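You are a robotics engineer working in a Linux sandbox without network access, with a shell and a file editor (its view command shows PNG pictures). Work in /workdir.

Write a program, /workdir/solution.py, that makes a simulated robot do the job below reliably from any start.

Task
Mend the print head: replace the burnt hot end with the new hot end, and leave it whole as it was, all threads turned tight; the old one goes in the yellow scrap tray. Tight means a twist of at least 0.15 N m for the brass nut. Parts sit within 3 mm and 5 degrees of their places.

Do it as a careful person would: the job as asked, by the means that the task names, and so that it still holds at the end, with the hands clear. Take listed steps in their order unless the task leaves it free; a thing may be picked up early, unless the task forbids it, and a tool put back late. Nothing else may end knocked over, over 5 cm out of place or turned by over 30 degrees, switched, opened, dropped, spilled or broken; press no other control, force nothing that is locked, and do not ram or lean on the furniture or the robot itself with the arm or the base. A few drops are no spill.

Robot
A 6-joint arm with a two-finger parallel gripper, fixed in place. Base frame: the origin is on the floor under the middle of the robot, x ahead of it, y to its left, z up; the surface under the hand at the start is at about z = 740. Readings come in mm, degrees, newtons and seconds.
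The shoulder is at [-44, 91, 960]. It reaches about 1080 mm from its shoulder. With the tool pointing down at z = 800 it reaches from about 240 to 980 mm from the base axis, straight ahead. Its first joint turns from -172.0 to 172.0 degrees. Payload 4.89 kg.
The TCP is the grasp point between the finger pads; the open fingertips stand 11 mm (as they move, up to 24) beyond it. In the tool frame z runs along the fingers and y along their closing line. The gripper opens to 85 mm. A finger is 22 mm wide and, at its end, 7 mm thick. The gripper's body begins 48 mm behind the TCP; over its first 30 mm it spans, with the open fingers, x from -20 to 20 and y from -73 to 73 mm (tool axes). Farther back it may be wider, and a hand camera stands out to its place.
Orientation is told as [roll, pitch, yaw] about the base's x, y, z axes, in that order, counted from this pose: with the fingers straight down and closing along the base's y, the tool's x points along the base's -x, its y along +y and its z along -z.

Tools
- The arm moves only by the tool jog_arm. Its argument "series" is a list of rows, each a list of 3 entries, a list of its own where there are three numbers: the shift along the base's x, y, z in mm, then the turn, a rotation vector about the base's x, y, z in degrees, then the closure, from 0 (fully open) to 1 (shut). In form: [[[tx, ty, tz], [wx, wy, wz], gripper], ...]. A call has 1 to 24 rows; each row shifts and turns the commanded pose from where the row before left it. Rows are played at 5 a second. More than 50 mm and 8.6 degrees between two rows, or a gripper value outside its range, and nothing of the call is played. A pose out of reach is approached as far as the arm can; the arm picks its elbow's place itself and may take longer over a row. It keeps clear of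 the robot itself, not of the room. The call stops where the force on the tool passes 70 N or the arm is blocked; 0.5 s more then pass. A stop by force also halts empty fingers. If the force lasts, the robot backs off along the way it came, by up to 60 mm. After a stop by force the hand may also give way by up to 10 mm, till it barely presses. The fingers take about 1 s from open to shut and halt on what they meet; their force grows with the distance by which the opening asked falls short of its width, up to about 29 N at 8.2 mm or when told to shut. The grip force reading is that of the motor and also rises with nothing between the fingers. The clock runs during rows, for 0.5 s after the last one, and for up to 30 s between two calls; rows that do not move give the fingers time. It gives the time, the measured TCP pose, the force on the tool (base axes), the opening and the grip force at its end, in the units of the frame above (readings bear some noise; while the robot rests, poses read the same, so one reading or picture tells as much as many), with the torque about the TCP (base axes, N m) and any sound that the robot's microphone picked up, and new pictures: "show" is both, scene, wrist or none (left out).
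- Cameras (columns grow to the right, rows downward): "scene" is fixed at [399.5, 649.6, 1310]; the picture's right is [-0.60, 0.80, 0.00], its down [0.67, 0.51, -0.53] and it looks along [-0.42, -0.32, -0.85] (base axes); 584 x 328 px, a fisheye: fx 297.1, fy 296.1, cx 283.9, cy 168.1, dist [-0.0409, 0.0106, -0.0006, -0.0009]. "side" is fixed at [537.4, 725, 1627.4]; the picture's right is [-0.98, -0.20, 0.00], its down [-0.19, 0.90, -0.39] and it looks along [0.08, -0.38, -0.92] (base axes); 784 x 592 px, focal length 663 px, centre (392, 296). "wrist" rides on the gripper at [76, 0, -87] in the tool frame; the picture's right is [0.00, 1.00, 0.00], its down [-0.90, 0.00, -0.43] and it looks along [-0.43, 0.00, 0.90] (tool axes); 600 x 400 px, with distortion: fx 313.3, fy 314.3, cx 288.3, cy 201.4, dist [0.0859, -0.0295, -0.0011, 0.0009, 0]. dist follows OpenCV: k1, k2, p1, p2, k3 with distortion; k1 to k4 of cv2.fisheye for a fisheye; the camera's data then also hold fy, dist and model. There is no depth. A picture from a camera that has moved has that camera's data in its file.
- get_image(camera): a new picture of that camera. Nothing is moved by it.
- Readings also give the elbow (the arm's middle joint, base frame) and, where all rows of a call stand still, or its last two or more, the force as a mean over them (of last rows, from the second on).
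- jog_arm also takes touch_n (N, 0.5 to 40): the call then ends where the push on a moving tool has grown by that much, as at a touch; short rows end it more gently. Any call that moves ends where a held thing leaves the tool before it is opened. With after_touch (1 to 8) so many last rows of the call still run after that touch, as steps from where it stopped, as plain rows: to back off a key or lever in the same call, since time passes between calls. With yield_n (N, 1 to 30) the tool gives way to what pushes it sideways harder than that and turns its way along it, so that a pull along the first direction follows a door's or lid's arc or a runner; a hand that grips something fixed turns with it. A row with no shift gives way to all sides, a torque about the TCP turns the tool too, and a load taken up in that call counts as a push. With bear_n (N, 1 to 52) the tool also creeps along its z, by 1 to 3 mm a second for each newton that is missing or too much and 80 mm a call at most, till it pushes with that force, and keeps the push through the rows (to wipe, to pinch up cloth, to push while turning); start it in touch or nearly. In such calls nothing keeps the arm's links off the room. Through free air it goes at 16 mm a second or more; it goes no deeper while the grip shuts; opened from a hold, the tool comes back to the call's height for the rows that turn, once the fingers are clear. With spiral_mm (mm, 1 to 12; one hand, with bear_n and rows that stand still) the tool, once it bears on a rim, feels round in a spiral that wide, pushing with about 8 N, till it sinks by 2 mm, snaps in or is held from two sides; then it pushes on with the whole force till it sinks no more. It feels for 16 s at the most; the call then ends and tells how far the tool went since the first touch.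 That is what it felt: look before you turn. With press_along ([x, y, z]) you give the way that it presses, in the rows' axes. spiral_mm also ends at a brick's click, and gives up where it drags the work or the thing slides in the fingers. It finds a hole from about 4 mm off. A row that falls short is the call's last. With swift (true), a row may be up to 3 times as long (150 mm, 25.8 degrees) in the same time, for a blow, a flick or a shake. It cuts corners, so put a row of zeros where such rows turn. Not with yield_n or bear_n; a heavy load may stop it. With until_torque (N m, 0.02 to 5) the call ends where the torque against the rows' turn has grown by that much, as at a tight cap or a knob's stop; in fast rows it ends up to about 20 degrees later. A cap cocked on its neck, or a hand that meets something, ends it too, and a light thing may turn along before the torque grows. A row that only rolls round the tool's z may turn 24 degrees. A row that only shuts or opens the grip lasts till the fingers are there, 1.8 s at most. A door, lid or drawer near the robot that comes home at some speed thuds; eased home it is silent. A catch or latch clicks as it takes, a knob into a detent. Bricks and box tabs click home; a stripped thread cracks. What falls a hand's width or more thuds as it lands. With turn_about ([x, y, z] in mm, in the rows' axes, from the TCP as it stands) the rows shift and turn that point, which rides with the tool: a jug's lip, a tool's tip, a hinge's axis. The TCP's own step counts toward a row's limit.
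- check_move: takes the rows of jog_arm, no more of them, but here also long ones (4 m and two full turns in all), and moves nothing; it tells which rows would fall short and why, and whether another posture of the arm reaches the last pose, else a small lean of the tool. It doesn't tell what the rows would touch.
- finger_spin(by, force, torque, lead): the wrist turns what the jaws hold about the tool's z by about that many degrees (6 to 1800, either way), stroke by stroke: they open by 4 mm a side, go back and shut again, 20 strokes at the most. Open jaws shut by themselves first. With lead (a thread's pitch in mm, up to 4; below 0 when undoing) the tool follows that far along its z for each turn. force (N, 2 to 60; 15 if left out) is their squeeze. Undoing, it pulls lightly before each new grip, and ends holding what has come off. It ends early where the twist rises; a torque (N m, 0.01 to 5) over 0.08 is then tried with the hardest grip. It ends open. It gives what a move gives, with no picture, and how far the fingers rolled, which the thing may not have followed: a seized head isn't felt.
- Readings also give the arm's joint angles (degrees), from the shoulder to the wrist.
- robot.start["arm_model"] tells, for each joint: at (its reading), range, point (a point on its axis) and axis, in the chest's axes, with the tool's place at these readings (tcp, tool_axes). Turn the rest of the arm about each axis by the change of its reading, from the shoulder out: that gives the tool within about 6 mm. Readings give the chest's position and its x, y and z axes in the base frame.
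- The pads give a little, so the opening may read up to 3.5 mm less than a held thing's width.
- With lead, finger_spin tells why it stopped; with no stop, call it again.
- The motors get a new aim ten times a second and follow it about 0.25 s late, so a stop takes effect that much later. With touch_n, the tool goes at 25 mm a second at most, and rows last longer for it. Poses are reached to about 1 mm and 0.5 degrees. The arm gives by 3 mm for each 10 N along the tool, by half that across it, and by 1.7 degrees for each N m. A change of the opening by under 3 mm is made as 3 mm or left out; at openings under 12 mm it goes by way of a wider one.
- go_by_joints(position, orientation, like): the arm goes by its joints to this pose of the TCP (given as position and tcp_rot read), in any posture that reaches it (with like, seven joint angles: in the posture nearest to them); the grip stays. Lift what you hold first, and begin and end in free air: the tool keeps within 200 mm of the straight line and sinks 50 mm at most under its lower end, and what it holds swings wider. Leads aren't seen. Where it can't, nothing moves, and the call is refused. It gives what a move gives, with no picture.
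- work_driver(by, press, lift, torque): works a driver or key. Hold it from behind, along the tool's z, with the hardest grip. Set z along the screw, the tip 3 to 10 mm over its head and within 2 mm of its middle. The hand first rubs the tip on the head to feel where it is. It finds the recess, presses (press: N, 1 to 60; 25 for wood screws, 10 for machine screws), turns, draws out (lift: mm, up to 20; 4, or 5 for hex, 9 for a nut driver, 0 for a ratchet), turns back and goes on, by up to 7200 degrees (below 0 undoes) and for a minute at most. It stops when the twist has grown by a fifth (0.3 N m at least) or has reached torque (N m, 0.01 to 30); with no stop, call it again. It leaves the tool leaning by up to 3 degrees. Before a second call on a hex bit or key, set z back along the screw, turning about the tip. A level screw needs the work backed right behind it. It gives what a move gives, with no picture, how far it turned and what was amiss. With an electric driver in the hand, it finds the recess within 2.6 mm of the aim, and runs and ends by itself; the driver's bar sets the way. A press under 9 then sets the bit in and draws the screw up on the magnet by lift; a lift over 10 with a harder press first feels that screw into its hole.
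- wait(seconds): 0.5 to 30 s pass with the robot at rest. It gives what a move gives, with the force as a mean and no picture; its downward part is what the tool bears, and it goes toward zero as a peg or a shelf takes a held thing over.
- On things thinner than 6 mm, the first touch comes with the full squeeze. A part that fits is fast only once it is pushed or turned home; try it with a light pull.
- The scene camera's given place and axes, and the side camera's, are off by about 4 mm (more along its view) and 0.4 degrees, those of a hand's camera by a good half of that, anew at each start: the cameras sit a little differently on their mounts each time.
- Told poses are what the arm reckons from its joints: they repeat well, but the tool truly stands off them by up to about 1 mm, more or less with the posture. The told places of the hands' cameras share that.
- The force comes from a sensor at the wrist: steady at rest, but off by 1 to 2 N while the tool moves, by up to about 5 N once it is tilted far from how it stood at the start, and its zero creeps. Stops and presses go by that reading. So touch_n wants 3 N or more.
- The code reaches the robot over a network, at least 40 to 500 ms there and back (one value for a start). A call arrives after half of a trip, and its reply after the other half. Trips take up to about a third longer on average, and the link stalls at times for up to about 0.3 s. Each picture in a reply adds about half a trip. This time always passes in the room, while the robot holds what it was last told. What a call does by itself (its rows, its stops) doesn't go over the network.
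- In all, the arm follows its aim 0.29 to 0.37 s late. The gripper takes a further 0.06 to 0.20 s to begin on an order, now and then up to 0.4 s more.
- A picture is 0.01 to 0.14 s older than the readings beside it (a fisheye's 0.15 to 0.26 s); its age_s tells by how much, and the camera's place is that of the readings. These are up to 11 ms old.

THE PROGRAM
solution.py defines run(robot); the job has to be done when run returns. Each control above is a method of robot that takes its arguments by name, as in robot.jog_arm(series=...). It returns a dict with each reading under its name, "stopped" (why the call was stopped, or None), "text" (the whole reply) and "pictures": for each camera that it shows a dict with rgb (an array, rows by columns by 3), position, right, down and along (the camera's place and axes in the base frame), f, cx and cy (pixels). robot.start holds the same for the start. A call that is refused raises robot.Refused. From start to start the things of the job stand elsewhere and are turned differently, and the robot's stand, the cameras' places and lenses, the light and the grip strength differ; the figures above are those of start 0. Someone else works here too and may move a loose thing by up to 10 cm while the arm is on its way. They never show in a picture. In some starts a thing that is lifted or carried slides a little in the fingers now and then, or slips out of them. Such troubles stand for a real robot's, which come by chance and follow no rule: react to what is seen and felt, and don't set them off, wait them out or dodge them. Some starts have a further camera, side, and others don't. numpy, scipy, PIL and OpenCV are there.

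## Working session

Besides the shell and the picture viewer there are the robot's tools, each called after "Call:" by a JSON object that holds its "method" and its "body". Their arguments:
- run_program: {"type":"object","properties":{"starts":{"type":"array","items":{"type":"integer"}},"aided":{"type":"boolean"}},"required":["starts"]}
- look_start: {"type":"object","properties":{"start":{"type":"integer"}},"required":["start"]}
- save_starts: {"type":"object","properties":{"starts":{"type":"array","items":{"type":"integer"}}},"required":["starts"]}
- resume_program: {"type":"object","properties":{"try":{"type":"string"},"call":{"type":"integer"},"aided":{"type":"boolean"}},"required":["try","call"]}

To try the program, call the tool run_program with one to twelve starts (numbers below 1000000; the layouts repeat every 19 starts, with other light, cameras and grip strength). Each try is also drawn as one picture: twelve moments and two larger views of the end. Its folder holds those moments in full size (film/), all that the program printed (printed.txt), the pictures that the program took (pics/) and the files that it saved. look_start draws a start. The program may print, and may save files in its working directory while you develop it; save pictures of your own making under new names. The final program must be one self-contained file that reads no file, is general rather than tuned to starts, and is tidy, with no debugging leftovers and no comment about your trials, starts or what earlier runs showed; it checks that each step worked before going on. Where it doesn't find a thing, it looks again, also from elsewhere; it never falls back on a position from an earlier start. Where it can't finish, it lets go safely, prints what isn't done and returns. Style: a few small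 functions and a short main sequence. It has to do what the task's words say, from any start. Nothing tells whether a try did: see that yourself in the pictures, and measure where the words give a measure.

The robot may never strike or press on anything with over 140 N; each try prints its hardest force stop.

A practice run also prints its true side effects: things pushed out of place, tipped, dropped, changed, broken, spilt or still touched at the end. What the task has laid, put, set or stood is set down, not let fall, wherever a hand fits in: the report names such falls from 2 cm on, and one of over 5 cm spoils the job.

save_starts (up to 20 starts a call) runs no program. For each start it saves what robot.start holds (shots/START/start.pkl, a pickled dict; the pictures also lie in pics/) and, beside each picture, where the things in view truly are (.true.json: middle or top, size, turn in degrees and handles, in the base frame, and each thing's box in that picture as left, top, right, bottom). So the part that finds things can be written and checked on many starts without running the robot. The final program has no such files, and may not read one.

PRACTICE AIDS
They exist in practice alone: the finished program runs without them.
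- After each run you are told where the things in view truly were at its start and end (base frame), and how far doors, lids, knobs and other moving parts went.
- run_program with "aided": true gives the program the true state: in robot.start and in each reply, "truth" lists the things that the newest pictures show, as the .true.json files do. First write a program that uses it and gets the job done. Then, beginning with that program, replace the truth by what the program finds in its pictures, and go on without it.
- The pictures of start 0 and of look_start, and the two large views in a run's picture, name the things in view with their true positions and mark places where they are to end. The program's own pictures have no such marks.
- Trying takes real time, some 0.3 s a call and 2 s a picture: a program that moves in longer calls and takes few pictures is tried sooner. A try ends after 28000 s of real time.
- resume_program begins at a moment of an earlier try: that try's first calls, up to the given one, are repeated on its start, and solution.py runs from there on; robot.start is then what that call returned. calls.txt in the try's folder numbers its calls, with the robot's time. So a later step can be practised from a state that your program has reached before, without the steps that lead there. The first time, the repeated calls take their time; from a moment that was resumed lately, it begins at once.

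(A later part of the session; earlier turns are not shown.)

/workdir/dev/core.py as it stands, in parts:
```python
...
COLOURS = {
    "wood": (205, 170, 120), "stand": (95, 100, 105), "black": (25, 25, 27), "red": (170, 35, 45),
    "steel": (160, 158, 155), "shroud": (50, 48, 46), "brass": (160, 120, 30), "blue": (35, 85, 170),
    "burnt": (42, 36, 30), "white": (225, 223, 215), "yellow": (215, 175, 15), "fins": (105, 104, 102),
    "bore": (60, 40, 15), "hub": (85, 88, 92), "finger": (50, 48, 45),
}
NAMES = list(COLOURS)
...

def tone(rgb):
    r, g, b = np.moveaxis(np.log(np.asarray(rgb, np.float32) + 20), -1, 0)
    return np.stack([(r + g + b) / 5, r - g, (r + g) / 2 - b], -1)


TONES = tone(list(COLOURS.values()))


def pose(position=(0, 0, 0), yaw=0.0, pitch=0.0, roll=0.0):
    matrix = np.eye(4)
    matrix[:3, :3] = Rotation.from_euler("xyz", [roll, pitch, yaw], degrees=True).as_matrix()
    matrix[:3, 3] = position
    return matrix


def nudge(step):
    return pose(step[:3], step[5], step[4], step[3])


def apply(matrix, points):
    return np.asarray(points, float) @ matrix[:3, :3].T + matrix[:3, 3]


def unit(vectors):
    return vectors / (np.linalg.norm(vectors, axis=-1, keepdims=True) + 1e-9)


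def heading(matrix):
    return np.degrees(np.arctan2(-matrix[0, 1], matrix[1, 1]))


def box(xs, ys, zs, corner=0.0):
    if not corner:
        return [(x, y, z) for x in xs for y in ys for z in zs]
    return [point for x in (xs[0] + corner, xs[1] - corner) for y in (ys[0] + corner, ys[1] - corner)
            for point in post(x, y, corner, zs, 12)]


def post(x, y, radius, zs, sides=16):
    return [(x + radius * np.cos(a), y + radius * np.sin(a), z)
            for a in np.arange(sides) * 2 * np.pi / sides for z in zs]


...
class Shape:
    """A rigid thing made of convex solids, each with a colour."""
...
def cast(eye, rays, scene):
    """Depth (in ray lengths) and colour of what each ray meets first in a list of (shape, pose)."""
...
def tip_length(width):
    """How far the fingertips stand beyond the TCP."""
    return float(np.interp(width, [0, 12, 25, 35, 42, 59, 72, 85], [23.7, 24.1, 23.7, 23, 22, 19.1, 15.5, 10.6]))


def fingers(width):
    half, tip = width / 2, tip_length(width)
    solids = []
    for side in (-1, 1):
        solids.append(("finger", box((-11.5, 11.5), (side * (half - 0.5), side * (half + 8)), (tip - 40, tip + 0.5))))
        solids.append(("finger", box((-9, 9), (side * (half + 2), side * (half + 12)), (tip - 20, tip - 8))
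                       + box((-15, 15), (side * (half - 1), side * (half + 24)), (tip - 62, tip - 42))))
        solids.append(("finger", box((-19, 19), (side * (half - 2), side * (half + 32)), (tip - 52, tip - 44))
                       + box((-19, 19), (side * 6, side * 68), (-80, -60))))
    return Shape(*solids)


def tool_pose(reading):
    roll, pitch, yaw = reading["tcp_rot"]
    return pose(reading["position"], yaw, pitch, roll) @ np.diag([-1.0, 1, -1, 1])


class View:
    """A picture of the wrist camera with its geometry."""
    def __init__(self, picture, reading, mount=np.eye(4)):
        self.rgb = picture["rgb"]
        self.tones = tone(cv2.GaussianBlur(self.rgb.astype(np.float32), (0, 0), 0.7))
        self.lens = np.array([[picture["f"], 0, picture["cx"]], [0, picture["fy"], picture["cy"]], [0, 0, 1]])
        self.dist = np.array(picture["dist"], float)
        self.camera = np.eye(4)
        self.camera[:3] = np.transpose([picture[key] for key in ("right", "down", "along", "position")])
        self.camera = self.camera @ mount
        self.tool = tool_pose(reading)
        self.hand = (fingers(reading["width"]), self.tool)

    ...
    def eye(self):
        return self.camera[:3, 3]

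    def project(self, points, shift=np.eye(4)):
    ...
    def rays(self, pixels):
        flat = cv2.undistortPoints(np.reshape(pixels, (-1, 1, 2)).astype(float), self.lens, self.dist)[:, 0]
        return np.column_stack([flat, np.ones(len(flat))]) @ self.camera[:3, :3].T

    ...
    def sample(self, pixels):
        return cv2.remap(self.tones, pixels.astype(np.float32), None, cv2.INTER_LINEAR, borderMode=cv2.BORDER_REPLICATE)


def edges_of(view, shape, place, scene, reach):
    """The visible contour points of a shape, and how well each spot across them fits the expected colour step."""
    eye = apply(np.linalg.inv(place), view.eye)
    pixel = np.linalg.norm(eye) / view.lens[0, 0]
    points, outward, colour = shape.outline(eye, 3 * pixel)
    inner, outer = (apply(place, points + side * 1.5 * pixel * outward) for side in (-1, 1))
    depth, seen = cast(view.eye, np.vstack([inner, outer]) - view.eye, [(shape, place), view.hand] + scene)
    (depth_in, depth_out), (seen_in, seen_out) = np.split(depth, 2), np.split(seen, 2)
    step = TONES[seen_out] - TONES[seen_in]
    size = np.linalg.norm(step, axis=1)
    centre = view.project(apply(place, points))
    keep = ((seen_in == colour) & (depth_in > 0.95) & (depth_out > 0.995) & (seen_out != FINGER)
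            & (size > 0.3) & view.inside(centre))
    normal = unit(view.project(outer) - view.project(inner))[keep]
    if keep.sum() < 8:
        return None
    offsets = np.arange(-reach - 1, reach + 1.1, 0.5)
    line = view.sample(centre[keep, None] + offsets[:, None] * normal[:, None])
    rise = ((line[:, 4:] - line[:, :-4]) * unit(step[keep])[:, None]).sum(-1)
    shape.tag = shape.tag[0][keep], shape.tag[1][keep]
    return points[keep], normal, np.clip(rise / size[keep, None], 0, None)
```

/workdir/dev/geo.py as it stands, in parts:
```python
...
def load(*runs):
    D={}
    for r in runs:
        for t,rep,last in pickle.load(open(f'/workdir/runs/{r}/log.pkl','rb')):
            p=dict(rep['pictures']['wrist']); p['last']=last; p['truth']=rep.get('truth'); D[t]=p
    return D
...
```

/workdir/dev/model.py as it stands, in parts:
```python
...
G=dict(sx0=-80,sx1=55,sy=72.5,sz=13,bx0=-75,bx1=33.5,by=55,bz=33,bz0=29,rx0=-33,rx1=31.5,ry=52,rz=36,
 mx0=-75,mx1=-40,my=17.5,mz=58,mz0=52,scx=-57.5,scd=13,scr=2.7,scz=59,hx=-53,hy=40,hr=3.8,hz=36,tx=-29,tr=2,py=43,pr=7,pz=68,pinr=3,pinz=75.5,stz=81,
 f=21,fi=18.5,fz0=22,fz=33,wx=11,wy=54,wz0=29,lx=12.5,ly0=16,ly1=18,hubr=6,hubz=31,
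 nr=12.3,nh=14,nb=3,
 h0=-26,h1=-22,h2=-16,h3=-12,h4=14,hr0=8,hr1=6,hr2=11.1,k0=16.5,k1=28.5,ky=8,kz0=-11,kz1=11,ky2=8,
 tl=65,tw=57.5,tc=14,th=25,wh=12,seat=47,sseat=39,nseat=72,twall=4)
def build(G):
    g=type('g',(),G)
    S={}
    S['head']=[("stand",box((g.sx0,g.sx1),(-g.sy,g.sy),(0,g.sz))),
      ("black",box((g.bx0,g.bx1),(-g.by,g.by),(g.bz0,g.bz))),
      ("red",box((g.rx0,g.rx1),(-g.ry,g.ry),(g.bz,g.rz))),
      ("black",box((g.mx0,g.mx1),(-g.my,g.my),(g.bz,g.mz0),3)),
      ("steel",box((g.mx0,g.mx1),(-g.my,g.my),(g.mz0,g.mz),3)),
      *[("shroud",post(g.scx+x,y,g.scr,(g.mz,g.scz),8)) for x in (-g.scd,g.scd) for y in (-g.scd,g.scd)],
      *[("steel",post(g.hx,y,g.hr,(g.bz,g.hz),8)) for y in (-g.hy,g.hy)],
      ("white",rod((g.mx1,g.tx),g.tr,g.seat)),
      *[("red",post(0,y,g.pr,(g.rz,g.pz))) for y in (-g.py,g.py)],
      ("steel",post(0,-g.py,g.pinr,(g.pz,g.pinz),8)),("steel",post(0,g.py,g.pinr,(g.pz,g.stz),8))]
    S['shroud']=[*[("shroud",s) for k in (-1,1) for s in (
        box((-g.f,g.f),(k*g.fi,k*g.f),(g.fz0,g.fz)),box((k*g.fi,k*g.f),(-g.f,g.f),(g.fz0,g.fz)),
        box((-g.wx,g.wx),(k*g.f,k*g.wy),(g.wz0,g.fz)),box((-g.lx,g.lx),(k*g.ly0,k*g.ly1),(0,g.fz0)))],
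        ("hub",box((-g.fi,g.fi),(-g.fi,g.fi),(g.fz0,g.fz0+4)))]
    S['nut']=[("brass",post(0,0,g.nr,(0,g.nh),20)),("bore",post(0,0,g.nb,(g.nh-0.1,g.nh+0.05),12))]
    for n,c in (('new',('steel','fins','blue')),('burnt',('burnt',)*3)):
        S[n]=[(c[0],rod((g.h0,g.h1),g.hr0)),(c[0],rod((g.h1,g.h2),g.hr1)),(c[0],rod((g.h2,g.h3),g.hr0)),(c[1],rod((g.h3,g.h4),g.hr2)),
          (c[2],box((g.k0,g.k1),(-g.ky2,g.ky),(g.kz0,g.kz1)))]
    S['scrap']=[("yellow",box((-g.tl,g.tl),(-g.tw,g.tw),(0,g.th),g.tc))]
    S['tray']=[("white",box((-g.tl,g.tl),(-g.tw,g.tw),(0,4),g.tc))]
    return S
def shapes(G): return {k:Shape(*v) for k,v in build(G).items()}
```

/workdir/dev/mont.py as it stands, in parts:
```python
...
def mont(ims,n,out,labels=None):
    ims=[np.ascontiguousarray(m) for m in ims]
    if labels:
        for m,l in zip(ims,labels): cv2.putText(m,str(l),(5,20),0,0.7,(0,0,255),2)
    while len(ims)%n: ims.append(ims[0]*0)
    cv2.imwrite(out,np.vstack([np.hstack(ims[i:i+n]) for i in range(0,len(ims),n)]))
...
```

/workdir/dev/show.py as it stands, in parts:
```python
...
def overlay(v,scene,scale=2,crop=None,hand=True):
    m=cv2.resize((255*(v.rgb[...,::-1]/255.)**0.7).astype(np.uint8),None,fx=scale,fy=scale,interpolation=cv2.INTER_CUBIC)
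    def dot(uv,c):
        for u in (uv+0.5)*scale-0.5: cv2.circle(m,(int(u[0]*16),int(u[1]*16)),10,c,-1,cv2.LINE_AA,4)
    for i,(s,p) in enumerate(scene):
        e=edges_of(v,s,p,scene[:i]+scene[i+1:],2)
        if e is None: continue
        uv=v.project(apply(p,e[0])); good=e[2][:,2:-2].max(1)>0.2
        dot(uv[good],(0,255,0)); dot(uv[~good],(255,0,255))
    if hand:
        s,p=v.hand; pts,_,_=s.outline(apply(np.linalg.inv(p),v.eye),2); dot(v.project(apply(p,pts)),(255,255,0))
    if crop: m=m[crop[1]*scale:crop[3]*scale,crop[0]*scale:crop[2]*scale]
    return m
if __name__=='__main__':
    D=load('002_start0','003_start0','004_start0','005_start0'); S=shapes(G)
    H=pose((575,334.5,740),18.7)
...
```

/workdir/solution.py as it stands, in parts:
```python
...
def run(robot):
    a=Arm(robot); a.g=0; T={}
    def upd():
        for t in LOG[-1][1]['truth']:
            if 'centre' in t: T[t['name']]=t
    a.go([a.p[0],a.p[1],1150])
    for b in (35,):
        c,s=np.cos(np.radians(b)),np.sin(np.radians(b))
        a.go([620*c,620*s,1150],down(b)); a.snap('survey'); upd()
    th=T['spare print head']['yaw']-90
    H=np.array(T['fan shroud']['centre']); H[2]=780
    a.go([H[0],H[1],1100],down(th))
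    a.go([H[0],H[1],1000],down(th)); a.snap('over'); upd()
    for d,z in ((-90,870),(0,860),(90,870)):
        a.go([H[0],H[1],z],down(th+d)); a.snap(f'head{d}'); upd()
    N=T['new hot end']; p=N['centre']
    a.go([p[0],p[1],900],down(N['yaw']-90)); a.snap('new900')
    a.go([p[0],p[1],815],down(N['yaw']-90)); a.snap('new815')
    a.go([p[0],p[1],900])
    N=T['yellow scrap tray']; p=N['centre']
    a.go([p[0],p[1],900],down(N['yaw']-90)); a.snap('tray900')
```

View /workdir/pics/m.png

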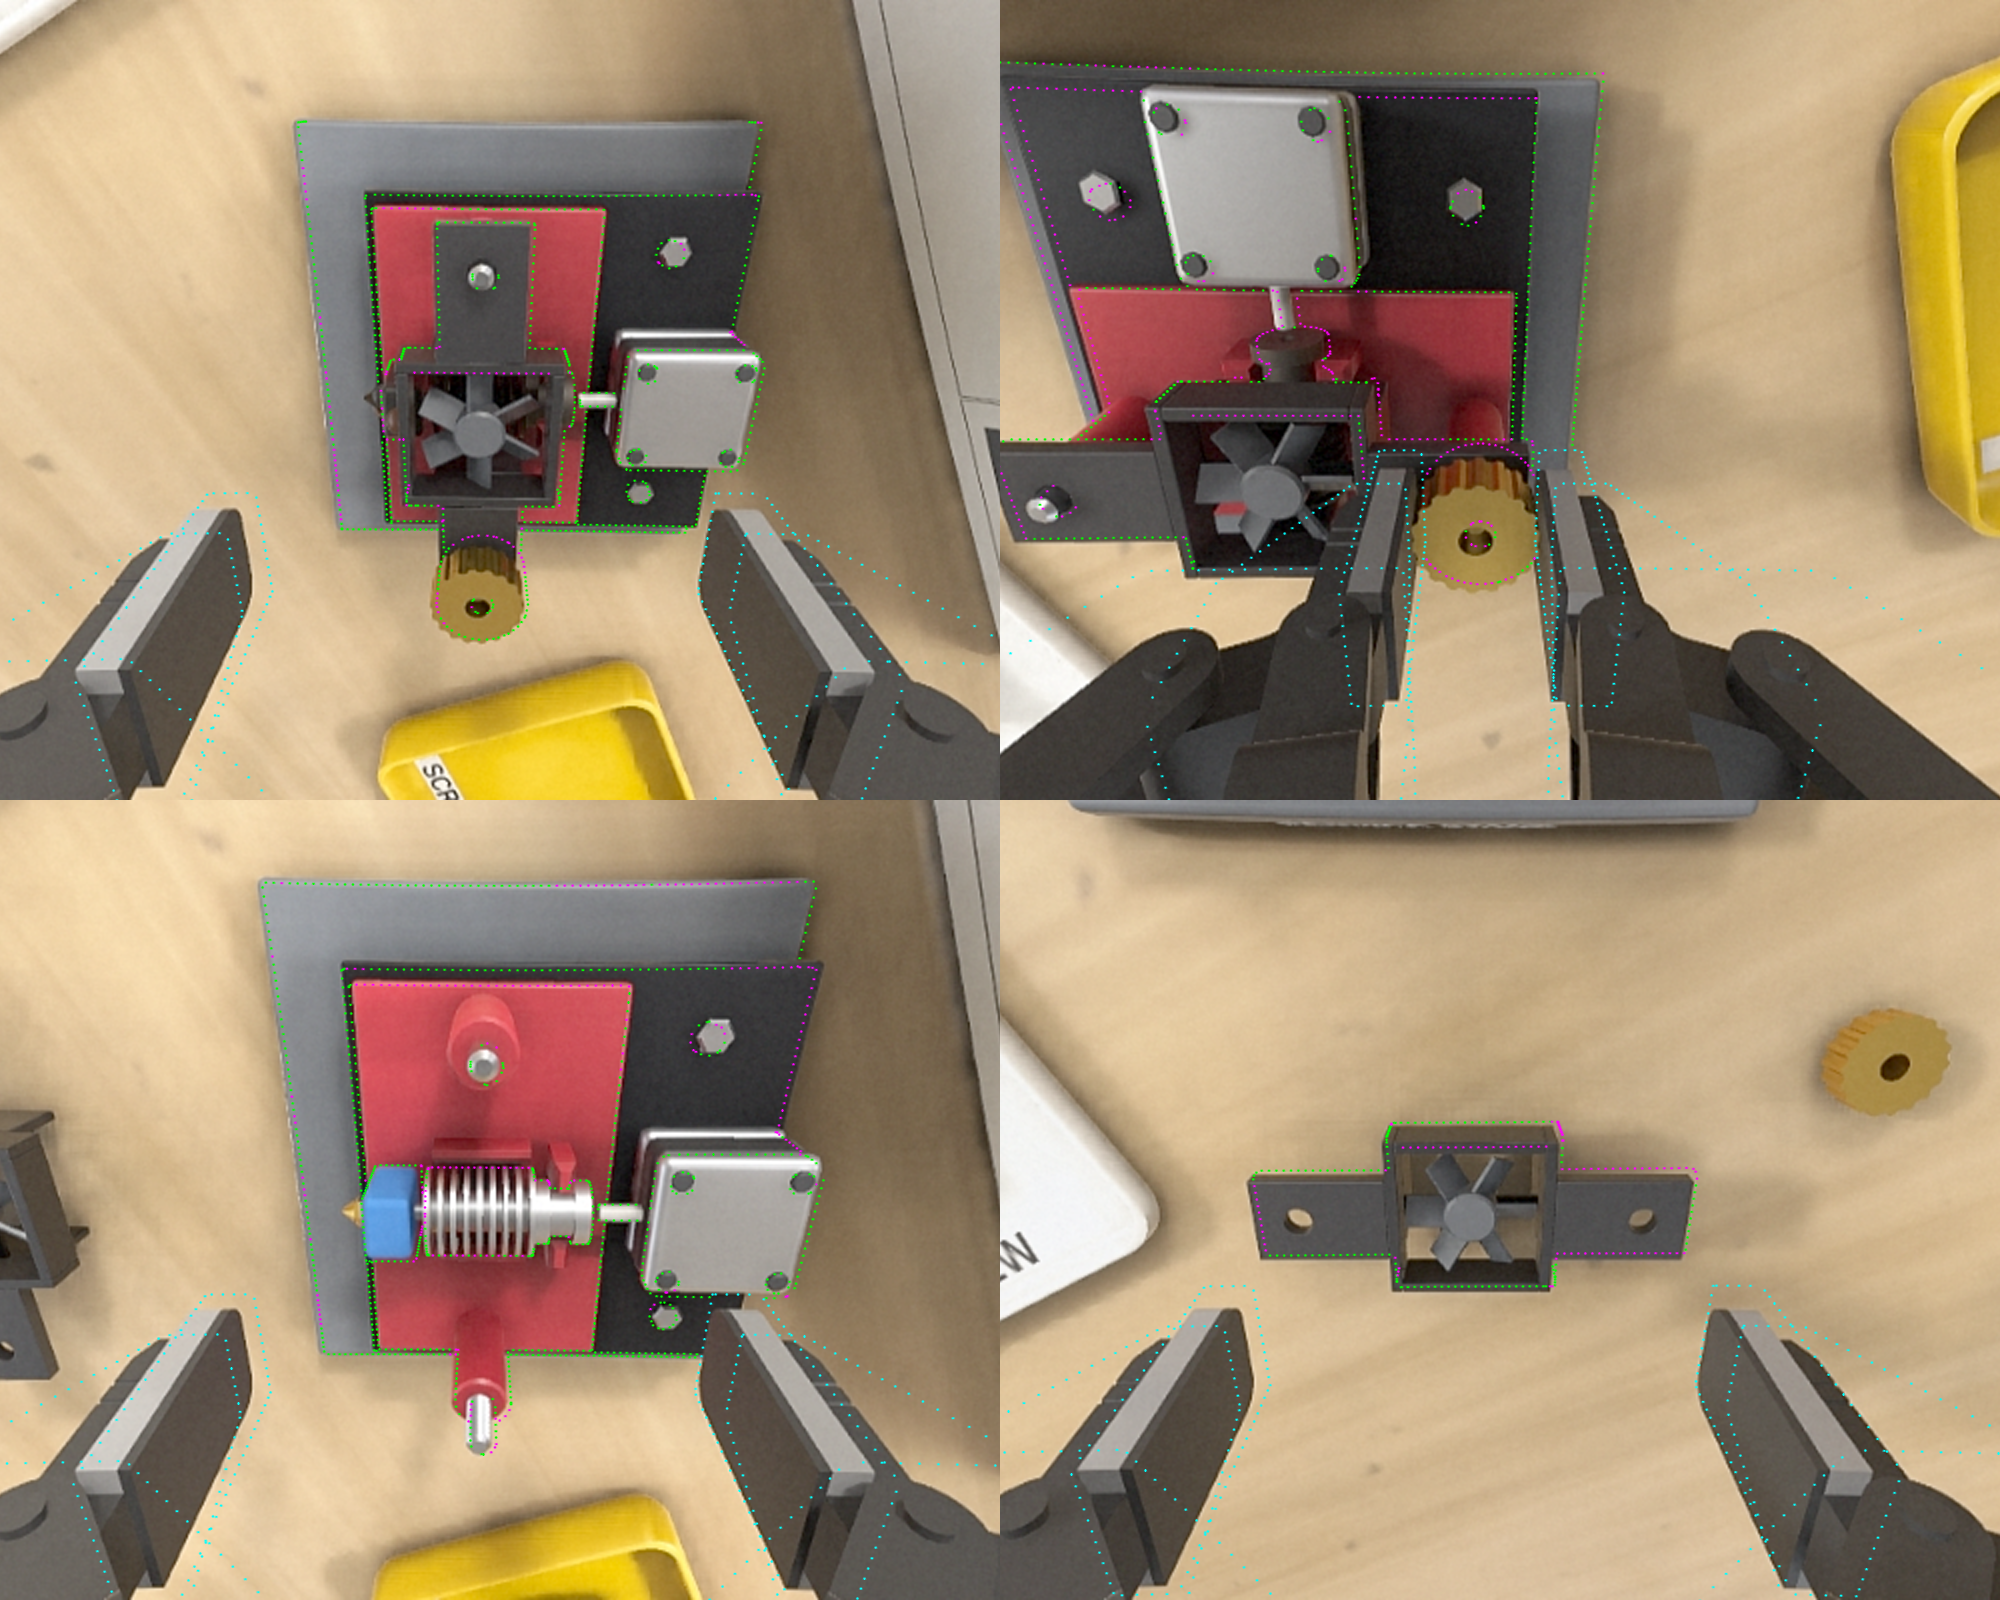

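```bash
cd /workdir/dev; python3 - <<'E'
s=open('core.py').read()
s=s.replace('''    return points[keep], normal, np.clip(rise / size[keep, None], 0, None)
''','''    before, here, after = rise[:, :-2], rise[:, 1:-1], rise[:, 2:]
    peak = (here > before) & (here >= after) & (here > 0)
    spot = offsets[3:-3] + 0.25 * (before - after) / np.minimum(before + after - 2 * here, -1e-6) * peak
    return points[keep], normal, spot, np.clip(here / size[keep, None] / 0.5, 0, 1) ** 2 * peak


def align(slopes, spots, strengths, spread, start, reach):
    """The step in the unknowns that brings the contour points onto edges, and each point's support."""
    step = np.zeros(len(spread))
    for blur in np.geomspace(reach / 2, 0.7, 12):
        votes = strengths * np.exp(-0.5 * ((spots - (slopes @ step)[:, None]) / blur) ** 2)
        support = votes.sum(1) / (votes.sum(1) + 0.1)
        aims = (votes * spots).sum(1) / (votes.sum(1) + 1e-9)
        weighted = slopes.T * support / (2 * blur) ** 2
        step = np.linalg.solve(weighted @ slopes + np.diag(spread ** -2.0), weighted @ aims - start / spread ** 2)
    return step, support
''').replace("np.arange(-reach - 1, reach + 1.1, 0.5)","np.arange(-reach - 1.5, reach + 1.6, 0.5)")
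open('core.py','w').write(s)
s=open('show.py').read()
s=s.replace("good=e[2][:,2:-2].max(1)>0.2","good=(e[3]*(abs(e[2])<1)).max(1)>0.15")
open('show.py','w').write(s)
s=open('model.py').read()
s=s.replace('''      ("black",box((g.mx0,g.mx1),(-g.my,g.my),(g.bz,g.mz0),3)),
''','''      ("steel",box((g.mx0,g.mx1),(-g.my,g.my),(g.bz,g.mz1),3)),
      ("black",box((g.mx0+.5,g.mx1-.5),(-g.my+.5,g.my-.5),(g.mz1,g.mz0),3)),
''').replace("mz0=52,","mz0=52,mz1=39,")
s=s.replace('''("hub",box((-g.fi,g.fi),(-g.fi,g.fi),(g.fz0,g.fz0+4)))]''','''("shroud",box((-g.fi,g.fi),(-g.fi,g.fi),(g.fz0,g.fz0+4))),("hub",post(0,0,g.hubr,(g.fz0,g.hubz)))]''')
open('model.py','w').write(s)
E
cat > bundle.py <<'E'
from show import *
import pickle,json,os
np.set_printoptions(precision=2,suppress=True,linewidth=200)
if os.path.exists('G.json'): G.update(json.load(open('G.json')))
obs=[]  # (picture, mount key, [(shape name, pose key, seat)])
P={};M={}
def seat(g,n): return {'head':(0,0,0),'shroud':(0,0,g['sseat']),'nut':(0,g['py'],g['nseat']),'burnt':(0,0,g['seat']),'new':(0,0,g['seat']),'-':(0,0,0)}[n]
D=load('002_start0','003_start0','004_start0','005_start0','006_start0')
P['H0']=pose((575,334.5,740),18.7); M[0]=np.eye(4)
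def add(D,tags,m,pk,names,loose=False):
    for t in tags: obs.append((D[t],m,[(n,pk,'-' if loose else n) for n in names]))
add(D,'top y109 y109l y150 y199 y-71 y-71l above'.split(),0,'H0',['head','shroud','nut','burnt'])
add(D,'nonut19 nonut109'.split(),0,'H0',['head','shroud','burnt'])
add(D,[t for t in D if t[0]=='B'],0,'H0',['head','burnt'])
add(D,[t for t in D if t[0]=='E'],0,'H0',['head'])
add(D,[t for t in D if t[0]=='N'],0,'H0',['head','new'])
P['S0']=pose((705,390.7,740),19); add(D,[t for t in D if t[0]=='S'],0,'S0',['shroud'],True)
for i in range(20,32):
    D=load(f'007_start{i}'); T={t['name']:t for t in D['head0']['truth']}
    c=T['fan shroud']['centre']; P[f'H{i}']=pose((c[0],c[1],740),T['fan shroud']['yaw']-90); M[i]=np.eye(4)
    add(D,'over head-90 head0 head90'.split(),i,f'H{i}',['head','shroud','nut','burnt'])
P0={k:v.copy() for k,v in P.items()}
fixed='nh nseat seat fz sseat tl tw tc th wh twall'.split()
gk=[k for k in G if k not in fixed]; G0=dict(G)
pk=list(P); mk=list(M); n=len(gk)+6*len(pk)+6*len(mk)
spread=np.r_[[2.]*len(gk),[5,5,.05,.05,.05,3]*len(pk),[2.5,2.5,2.5,.3,.3,.3]*len(mk)]
tot=np.zeros(n)
for it,reach in enumerate((10,6,4,3,3)):
    S=shapes(G); C=lambda g:{k:np.vstack([p for _,p in v]) for k,v in build(g).items()}
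    c0=C(G); dC={k:{m:(c-c0[m])/0.01 for m,c in C({**G,k:G[k]+0.01}).items()} for k in gk}
    Js=[];Sp=[];St=[];who=[]
    for pic,m,items in obs:
        v=View(pic,pic['last'],M[m]); sc=[(S[a],P[b]@pose(seat(G,c))) for a,b,c in items]
        for i,(a,b,c) in enumerate(items):
            e=edges_of(v,*sc[i],sc[:i]+sc[i+1:],reach)
            if e is None: continue
            pts,nr,spot,st=e; ed,back=S[a].tag; idx=S[a].index[ed]
            L=pts+seat(G,c); W=apply(P[b],L); uv=v.project(W); J=np.zeros((len(pts),n),np.float32)
            f=lambda u:((u-uv)*nr).sum(1)/0.01
            for j,k in enumerate(gk):
                d=dC[k][a]; d=d[idx[:,1]]*(1-back[:,None])+d[idx[:,0]]*back[:,None]
                if k=='py' and c=='nut': d=d+[0,1,0]
                if d.any(): J[:,j]=f(v.project(apply(P[b],L+0.01*d)))
            for j,st6 in enumerate(np.eye(6)*0.01):
                J[:,len(gk)+6*pk.index(b)+j]=f(v.project(apply(P[b]@nudge(st6),L)))
                J[:,len(gk)+6*len(pk)+6*mk.index(m)+j]=f(v.project(W,nudge(st6)))
            Js.append(J);Sp.append(spot.astype(np.float32));St.append(st.astype(np.float32));who+= [a]*len(pts)
    J=np.vstack(Js);Sp=np.vstack(Sp);St=np.vstack(St)
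    step,sup=align(J,Sp,St,spread,tot,reach); tot+=step; who=np.array(who)
    print(reach,len(J),{str(a):round(float(sup[who==a].mean()),2) for a in set(who)},flush=True)
    for j,k in enumerate(gk): G[k]=float(G[k]+step[j])
    for j,k in enumerate(pk): P[k]=P[k]@nudge(step[len(gk)+6*j:][:6])
    for j,k in enumerate(mk): M[k]=M[k]@nudge(step[len(gk)+6*len(pk)+6*j:][:6])
print({k:round(G[k],1) for k in gk})
for j,k in enumerate(pk): print(k,P[k][:3,3],round(heading(P[k]),2),tot[len(gk)+6*j:][:6])
for j,k in enumerate(mk): print(k,tot[len(gk)+6*len(pk)+6*j:][:6])
json.dump(G,open('G.json','w')); pickle.dump((P,M),open('PM.pkl','wb'))
E
time python3 bundle.py
```

```text
10 64017 {'burnt': 0.42, 'head': 0.73, 'nut': 0.52, 'shroud': 0.67, 'new': 0.47}
6 64555 {'burnt': 0.45, 'head': 0.76, 'nut': 0.58, 'shroud': 0.72, 'new': 0.5}
4 63740 {'burnt': 0.45, 'head': 0.76, 'nut': 0.58, 'shroud': 0.72, 'new': 0.5}
3 63731 {'burnt': 0.45, 'head': 0.76, 'nut': 0.58, 'shroud': 0.71, 'new': 0.5}
3 63899 {'burnt': 0.45, 'head': 0.76, 'nut': 0.58, 'shroud': 0.71, 'new': 0.5}
{'sx0': -79.6, 'sx1': 55.2, 'sy': 72.2, 'sz': 13.2, 'bx0': -76.5, 'bx1': 32.2, 'by': 55.4, 'bz': 32.6, 'bz0': 27.4, 'rx0': -34.9, 'rx1': 31.0, 'ry': 52.9, 'rz': 35.3, 'mx0': -75.8, 'mx1': -40.6, 'my': 17.8, 'mz': 55.6, 'mz0': 51.7, 'mz1': 39.9, 'scx': -58.3, 'scd': 13.1, 'scr': 2.2, 'scz': 57.4, 'hx': -55.3, 'hy': 40.4, 'hr': 4.1, 'hz': 35.0, 'tx': -29.5, 'tr': 2.4, 'py': 43.1, 'pr': 6.8, 'pz': 66.6, 'pinr': 3.0, 'pinz': 76.1, 'stz': 80.3, 'f': 20.8, 'fi': 10.4, 'fz0': 20.3, 'wx': 10.8, 'wy': 54.0, 'wz0': 28.4, 'lx': 12.6, 'ly0': 18.3, 'ly1': 21.1, 'hubr': 6.8, 'hubz': 31.4, 'nr': 12.3, 'nb': 2.9, 'h0': -26.4, 'h1': -22.8, 'h2': -16.2, 'h3': -13.1, 'h4': 13.3, 'hr0': 7.9, 'hr1': 6.5, 'hr2': 11.4, 'k0': 16.7, 'k1':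 26.6, 'ky': 7.6, 'kz0': -10.2, 'kz1': 10.7, 'ky2': 7.2}
H0 [575.82 334.19 739.82] 18.57 [ 0.68 -0.55 -0.18 -0.05 -0.08 -0.13]
S0 [706.35 390.53 739.71] 18.73 [ 1.22 -0.61 -0.29  0.01 -0.03 -0.27]
H20 [539.75 488.69 740.  ] 61.41 [ 0.97 -0.34 -0.    0.02 -0.05 -0.59]
H21 [586.26 562.94 740.  ] 84.49 [ 0.05 -1.26  0.    0.03  0.01 -0.51]
H22 [625.64 422.13 740.  ] 22.12 [-0.29  0.26 -0.    0.03  0.07  0.12]
H23 [667.06 452.89 740.  ] 50.96 [-0.68  0.66 -0.    0.01 -0.04 -0.04]
H24 [627.67 565.3  740.  ] 81.48 [ 1.08  1.52  0.    0.02 -0.04  0.48]
H25 [644.3  508.83 740.  ] 43.96 [ 0.79  0.39  0.    0.02 -0.01 -0.04]
H26 [456.75 487.58 740.  ] 24.28 [-0.4  -0.28 -0.   -0.01  0.    0.28]
H27 [630.62 399.66 740.  ] 82.7 [-0.39  0.33  0.    0.04  0.02  0.7 ]
H28 [649.78 517.87 740.  ] 0.95 [-1.24 -1.11 -0.   -0.01  0.05 -0.05]
H29 [654.09 427.57 740.  ] 75.59 [ 0.82 -0.92 -0.    0.02 -0.   -0.41]
H30 [701.73 638.64 740.  ] 45.97 [ 0.25 -0.78 -0.   -0.   -0.04 -0.03]
H31 [555.12 445.01 740.  ] 12.93 [-0.1  -0.99  0.    0.02  0.03 -0.07]
0 [ 0.35 -0.61  1.28 -0.04  0.04 -0.13]
20 [-3.37  0.7   0.11 -0.11 -0.14  0.02]
21 [-0.63 -0.33 -1.35 -0.09 -0.05  0.01]
22 [ 0.5  -0.47 -9.41 -0.25 -0.02  0.04]
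23 [-1.81  0.22 -2.48 -0.26 -0.15 -0.05]
24 [ 0.27 -0.69 -0.57 -0.09  0.16  0.08]
25 [ 1.93 -2.03  2.79 -0.16  0.   -0.03]
26 [-0.15 -0.13 -2.56 -0.04 -0.    0.01]
27 [-0.27  0.96 -0.53 -0.19 -0.04 -0.08]
28 [-1.6   0.57 -1.95 -0.26  0.12  0.05]
29 [-0.99  1.5  -3.68 -0.01  0.15  0.05]
30 [ 2.23  2.43  0.77 -0.03  0.06 -0.12]
31 [ 0.09 -2.99  1.68 -0.48 -0.06 -0.11]
real	0m37.211s
user	0m47.064s
sys	0m4.232s
```

```bash
cd /workdir/dev; cat > /tmp/c.py <<'E'
import sys; sys.path.insert(0,'/workdir/dev')
from show import *
import json,pickle
G.update(json.load(open('G.json'))); P,M=pickle.load(open('PM.pkl','rb'))
D=load('002_start0','003_start0','004_start0','005_start0','006_start0'); S=shapes(G)
H=P['H0']
full=[(S['head'],H),(S['shroud'],H@pose((0,0,39))),(S['nut'],H@pose((0,43,72))),(S['burnt'],H@pose((0,0,47)))]
ims=[]
nw=[full[0],(S['new'],H@pose((0,0,47)))]
for t,sc,cr in (('y109',full,(190,80)),('held',full,(120,100)),('N109_0',nw,(190,90)),('S190_-30',[(S['shroud'],P['S0'])],(170,80)),('n_in',nw,(170,110)),('S150_-30',[(S['shroud'],P['S0'])],(170,80))):
    ims.append(overlay(View(D[t],D[t]['last'],M[0]),sc,3,(cr[0],cr[1],cr[0]+230,cr[1]+250)))
mont(ims,3,'/workdir/pics/m.png')
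E
python3 /tmp/c.py
```

```text
(no output)
```

View /workdir/pics/m.png

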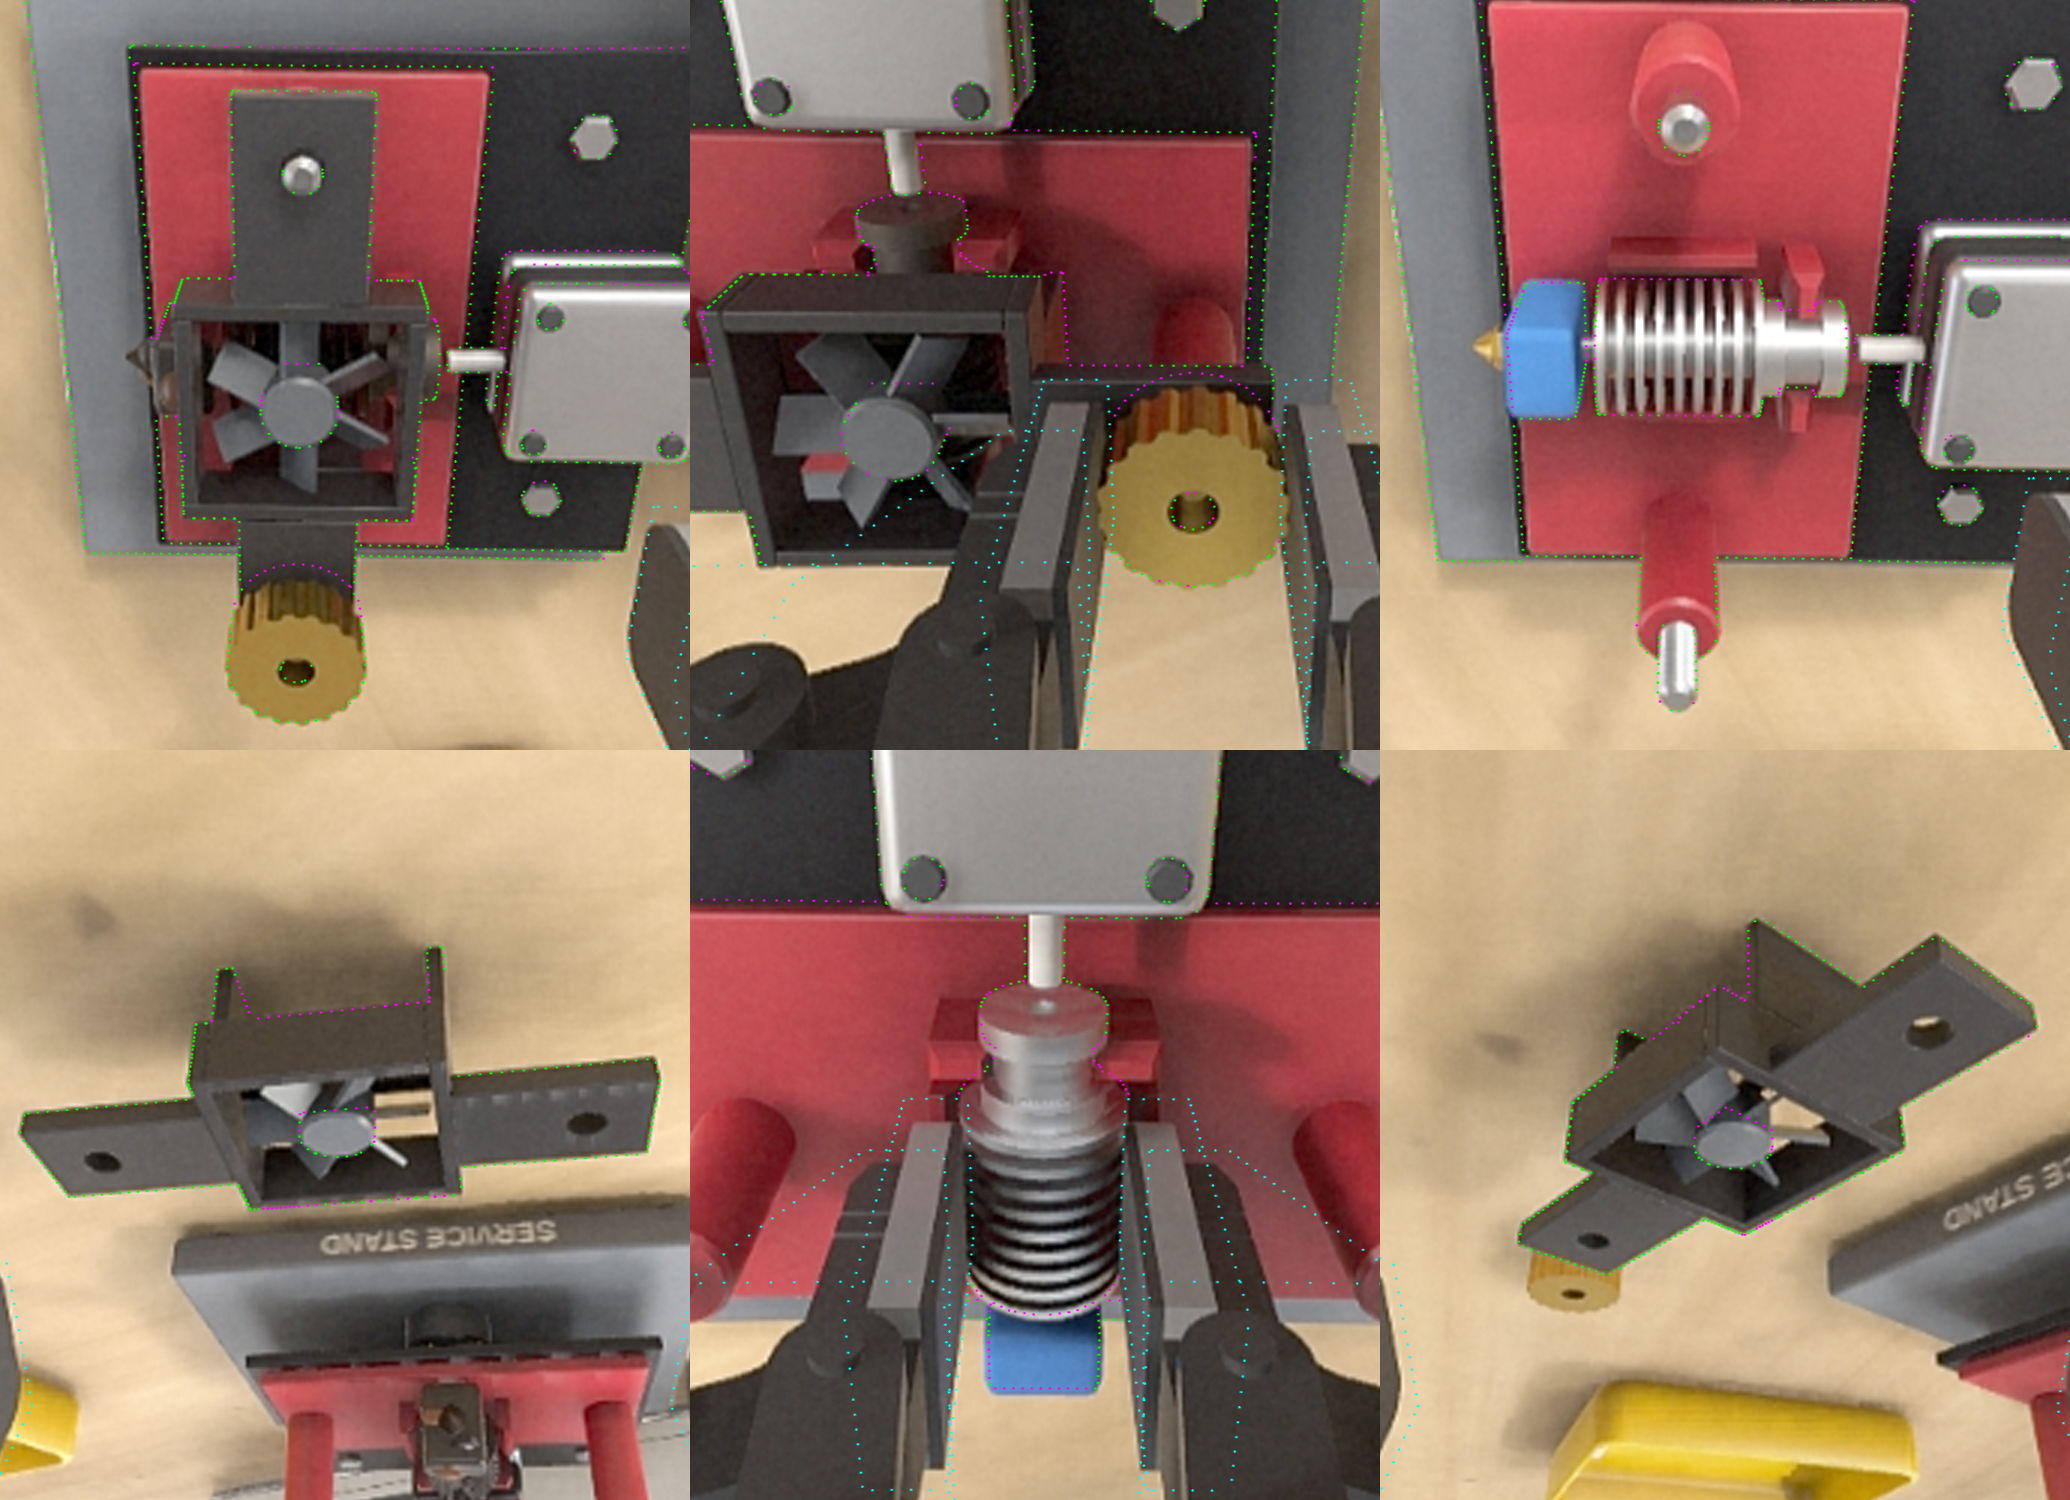

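```bash
cd /workdir/dev; python3 - <<'E'
s=open('core.py').read()
s=s.replace('''def tone(rgb):
    r, g, b = np.moveaxis(np.log(np.asarray(rgb, np.float32) + 20), -1, 0)
    return np.stack([(r + g + b) / 5, r - g, (r + g) / 2 - b], -1)


TONES = tone(list(COLOURS.values()))
''','''PAINTS = np.array(list(COLOURS.values())) + 20.0
OPPONENTS = np.array([[0.2, 0.2, 0.2], [1, -1, 0], [0.5, 0.5, -1]]).T
TONES = np.log(PAINTS) @ OPPONENTS
''')
s=s.replace("self.tones = tone(cv2.GaussianBlur(self.rgb.astype(np.float32), (0, 0), 0.7))","self.smooth = cv2.GaussianBlur(self.rgb.astype(np.float32), (0, 0), 0.7) + 20")
s=s.replace("cv2.remap(self.tones,","cv2.remap(self.smooth,")
s=s.replace("    step = TONES[seen_out] - TONES[seen_in]\n","    step = 2 * (PAINTS[seen_out] - PAINTS[seen_in]) / (PAINTS[seen_out] + PAINTS[seen_in]) @ OPPONENTS\n")
s=s.replace("    rise = ((line[:, 4:] - line[:, :-4]) * unit(step[keep])[:, None]).sum(-1)\n","    rise = ((line[:, 4:] - line[:, :-4]) / line.mean(1, keepdims=True) @ OPPONENTS * unit(step[keep])[:, None]).sum(-1)\n")
a=s.index('def fingers'); b=s.index('def tool_pose')
s=s[:a]+'''def fingers(width):
    half, tip = width / 2, tip_length(width)
    solids = []
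    for side in (-1, 1):
        def across(inner, outer):
            return side * (half + inner), side * (half + outer)
        solids += [box((-11, 11), across(0, 8), (tip - 39, tip)),
                   box((-7, 7), across(5, 13), (tip - 9, tip - 6)) + box((-12, 12), across(2, 20), (tip - 58, tip - 44)),
                   box((-15, 15), across(10, 36), (tip - 58, tip - 50)) + box((-19, 19), (side * 10, side * 70), (-80, -65))]
    return Shape(*[("finger", solid) for solid in solids])


'''+s[b:]
open('core.py','w').write(s)
s=open('model.py').read()
s=s.replace("post(0,0,g.nr,(0,g.nh),20)","post(0,0,g.nr,(g.nz0,g.nh),20)").replace("nr=12.3,","nr=12.3,nz0=1.5,")
s=s.replace("box((g.k0,g.k1),(-g.ky2,g.ky),(g.kz0,g.kz1))","box((g.k0,g.k1),(-g.ky,g.ky),(g.kz0,g.kz1))")
s=s.replace('''        box((-g.f,g.f),(k*g.fi,k*g.f),(g.fz0,g.fz)),box((k*g.fi,k*g.f),(-g.f,g.f),(g.fz0,g.fz)),
''','').replace('''("shroud",box((-g.fi,g.fi),(-g.fi,g.fi),(g.fz0,g.fz0+4))),("hub",post(0,0,g.hubr,(g.fz0,g.hubz)))''','''("shroud",box((-g.f,g.f),(-g.f,g.f),(g.fz0,g.fz)))''')
open('model.py','w').write(s)
E
python3 bundle.py | head -8; cat > /tmp/d.py <<'E'
import sys; sys.path.insert(0,'/workdir/dev')
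from show import *
import json,pickle
np.set_printoptions(precision=2,suppress=True,linewidth=200)
G.update(json.load(open('G.json'))); P,M=pickle.load(open('PM.pkl','rb')); S=shapes(G)
uv=np.stack(np.meshgrid(np.arange(0,600,2),np.arange(0,400,2)),-1)
A={}
for i in range(20,32):
    D=load(f'007_start{i}'); H=P[f'H{i}']; T={}
    for p in D.values():
        for t in p['truth']:
            if 'centre' in t: T[t['name']]=t
    sc=[(S['head'],H),(S['shroud'],H@pose((0,0,39))),(S['nut'],H@pose((0,43,72))),(S['burnt'],H@pose((0,0,47)))]
    t=T['new hot end']; sc.append((S['new'],pose(t['centre'],t['yaw']-90)@pose((-4,0,0))))
    t=T['yellow scrap tray']; sc.append((S['scrap'],pose(t['centre'][:2]+[740],t['yaw']-90)))
    if i==20: print(list(T))
    v=View(D['survey'],D['survey']['last'],M[i]); ref=np.median(np.log(v.smooth[:240].reshape(-1,3))@OPPONENTS,0)
    row=[]
    for tag,p in D.items():
        v=View(p,p['last'],M[i]); _,c=cast(v.eye,v.rays(uv),sc+[v.hand]); c=c.reshape(uv.shape[:2]); t=np.log(v.smooth[::2,::2])@OPPONENTS-ref+TONES[0]
        for k,n in enumerate(NAMES):
            m=cv2.erode((c==k).astype(np.uint8),np.ones((3,3)))>0
            if m.sum()>5: A.setdefault(n,[]).append(np.median(t[m],0))
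        row.append(A['finger'][-1][0]); 
    print(i,ref,np.array(row))
for n,a in A.items():
    a=np.array(a); med=np.median(a,0); print(n,len(a),(np.exp(med@np.linalg.inv(OPPONENTS))-20).round(),'d',med-TONES[NAMES.index(n)],'lo',np.percentile(a,3,0)-med,'hi',np.percentile(a,97,0)-med)
print(dict(zip(NAMES,TONES.round(2).tolist())))
E
python3 /tmp/d.py
```

```text
10 59751 {'burnt': 0.45, 'head': 0.71, 'nut': 0.63, 'new': 0.46, 'shroud': 0.72}
6 61665 {'burnt': 0.49, 'head': 0.74, 'nut': 0.7, 'new': 0.51, 'shroud': 0.77}
4 61817 {'burnt': 0.49, 'head': 0.73, 'nut': 0.71, 'new': 0.54, 'shroud': 0.77}
3 61832 {'burnt': 0.5, 'head': 0.73, 'nut': 0.7, 'new': 0.55, 'shroud': 0.77}
3 61673 {'burnt': 0.5, 'head': 0.73, 'nut': 0.71, 'new': 0.55, 'shroud': 0.76}
{'sx0': -79.6, 'sx1': 55.2, 'sy': 72.3, 'sz': 13.1, 'bx0': -76.9, 'bx1': 32.6, 'by': 55.7, 'bz': 32.1, 'bz0': 27.7, 'rx0': -33.5, 'rx1': 29.4, 'ry': 51.7, 'rz': 36.4, 'mx0': -75.7, 'mx1': -40.7, 'my': 17.6, 'mz': 55.3, 'mz0': 53.3, 'mz1': 39.1, 'scx': -58.3, 'scd': 13.1, 'scr': 2.3, 'scz': 57.4, 'hx': -55.4, 'hy': 40.4, 'hr': 3.8, 'hz': 34.9, 'tx': -29.7, 'tr': 2.1, 'py': 43.2, 'pr': 6.9, 'pz': 66.6, 'pinr': 2.8, 'pinz': 75.9, 'stz': 80.2, 'f': 21.0, 'fi': 10.4, 'fz0': 20.2, 'wx': 10.9, 'wy': 54.1, 'wz0': 28.3, 'lx': 12.8, 'ly0': 18.3, 'ly1': 21.3, 'hubr': 6.8, 'hubz': 31.4, 'nr': 12.4, 'nz0': 4.3, 'nb': 3.2, 'h0': -26.4, 'h1': -22.7, 'h2': -16.3, 'h3': -13.1, 'h4': 13.2, 'hr0': 8.0, 'hr1': 6.6, 'hr2': 11.3, 'k0': 16.8, 'k1': 26.8, 'ky': 7.7, 'kz0': -10.1, 'kz1': 10.5, 'ky2': 7.2}
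H0 [575.86 334.24 739.85] 18.64 [ 0.73 -0.52 -0.15 -0.04 -0.12 -0.06]
S0 [706.34 390.54 739.73] 18.84 [ 1.21 -0.59 -0.27  0.01 -0.02 -0.16]
['spare print head', 'new hot end', 'fan shroud', 'brass nut', 'burnt hot end', 'leaflet', 'spares tray', 'yellow scrap tray', 'yellow t-shirt']
20 [2.95 0.09 0.26] [2.64 2.6  2.55 2.54 2.57 2.58 2.56 2.6 ]
21 [2.96 0.2  0.39] [2.64 2.61 2.55 2.62 2.61 2.58 2.6  2.56]
22 [3.06 0.14 0.29] [2.68 2.69 2.52 2.55 2.6  2.64 2.65 2.63]
23 [2.99 0.2  0.4 ] [2.69 2.73 2.56 2.61 2.66 2.76 2.7  2.61]
24 [3.12 0.17 0.34] [2.59 2.68 2.57 2.56 2.55 2.58 2.63 2.56]
25 [2.91 0.18 0.43] [2.67 2.7  2.63 2.64 2.64 2.71 2.68 2.6 ]
26 [2.95 0.18 0.41] [2.67 2.65 2.5  2.54 2.58 2.67 2.67 2.6 ]
27 [2.94 0.16 0.32] [2.68 2.69 2.51 2.59 2.6  2.72 2.68 2.6 ]
28 [3.05 0.12 0.32] [2.78 2.68 2.65 2.55 2.66 2.68 2.62 2.64]
29 [2.93 0.19 0.35] [2.74 2.88 2.63 2.75 2.77 2.83 2.79 2.76]
30 [3.04 0.17 0.33] [2.61 2.53 2.47 2.56 2.57 2.55 2.56 2.56]
31 [3.07 0.12 0.28] [2.69 2.69 2.51 2.55 2.55 2.68 2.69 2.6 ]
wood 96 [215. 179. 127.] d [ 0.03 -0.   -0.01] lo [-0.08 -0.01 -0.02] hi [0.1  0.01 0.03]
stand 96 [86. 87. 88.] d [-0.07  0.03  0.05] lo [-0.14 -0.01 -0.02] hi [0.13 0.02 0.04]
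black 95 [27. 26. 26.] d [0.01 0.02 0.05] lo [-0.11 -0.03 -0.04] hi [0.15 0.06 0.08]
red 90 [134.  39.  42.] d [-0.04 -0.28 -0.03] lo [-0.11 -0.12 -0.04] hi [0.1  0.14 0.05]
steel 91 [152. 149. 143.] d [-0.03  0.    0.02] lo [-0.14 -0.03 -0.06] hi [0.16 0.03 0.04]
shroud 81 [53. 50. 48.] d [0.02 0.01 0.  ] lo [-0.27 -0.02 -0.03] hi [0.09 0.25 0.2 ]
brass 67 [156. 119.  47.] d [ 0.05 -0.01 -0.3 ] lo [-0.21 -0.03 -0.06] hi [0.17 0.06 0.09]
blue 50 [ 71. 133. 213.] d [0.22 0.13 0.24] lo [-0.28 -0.06 -0.04] hi [0.13 0.11 0.09]
yellow 63 [225. 174.  23.] d [ 0.05  0.05 -0.19] lo [-0.1  -0.01 -0.39] hi [0.07 0.02 0.35]
fins 61 [120. 118. 113.] d [0.06 0.01 0.03] lo [-0.1  -0.02 -0.03] hi [0.09 0.02 0.03]
finger 96 [64. 59. 53.] d [0.09 0.02 0.05] lo [-0.1  -0.03 -0.06] hi [0.17 0.03 0.07]
burnt 66 [48. 36. 31.] d [0.02 0.09 0.03] lo [-0.29 -0.1  -0.09] hi [0.2  0.26 0.13]
white 39 [134. 129. 121.] d [-0.29  0.02  0.04] lo [-0.18 -0.03 -0.05] hi [0.18 0.03 0.04]
bore 25 [47. 33. 16.] d [-0.06 -0.06 -0.17] lo [-0.2  -0.07 -0.23] hi [0.13 0.08 0.27]
{'wood': [3.12, 0.17, 0.39], 'stand': [2.87, -0.04, -0.06], 'black': [2.29, 0.0, -0.04], 'red': [2.69, 1.24, 0.45], 'steel': [3.11, 0.01, 0.02], 'shroud': [2.53, 0.03, 0.04], 'brass': [2.81, 0.25, 1.16], 'blue': [2.78, -0.65, -0.92], 'burnt': [2.41, 0.1, 0.16], 'white': [3.29, 0.01, 0.04], 'yellow': [2.86, 0.19, 1.81], 'fins': [2.89, 0.01, 0.02], 'bore': [2.41, 0.29, 0.68], 'hub': [2.81, -0.03, -0.05], 'finger': [2.53, 0.03, 0.06]}
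```

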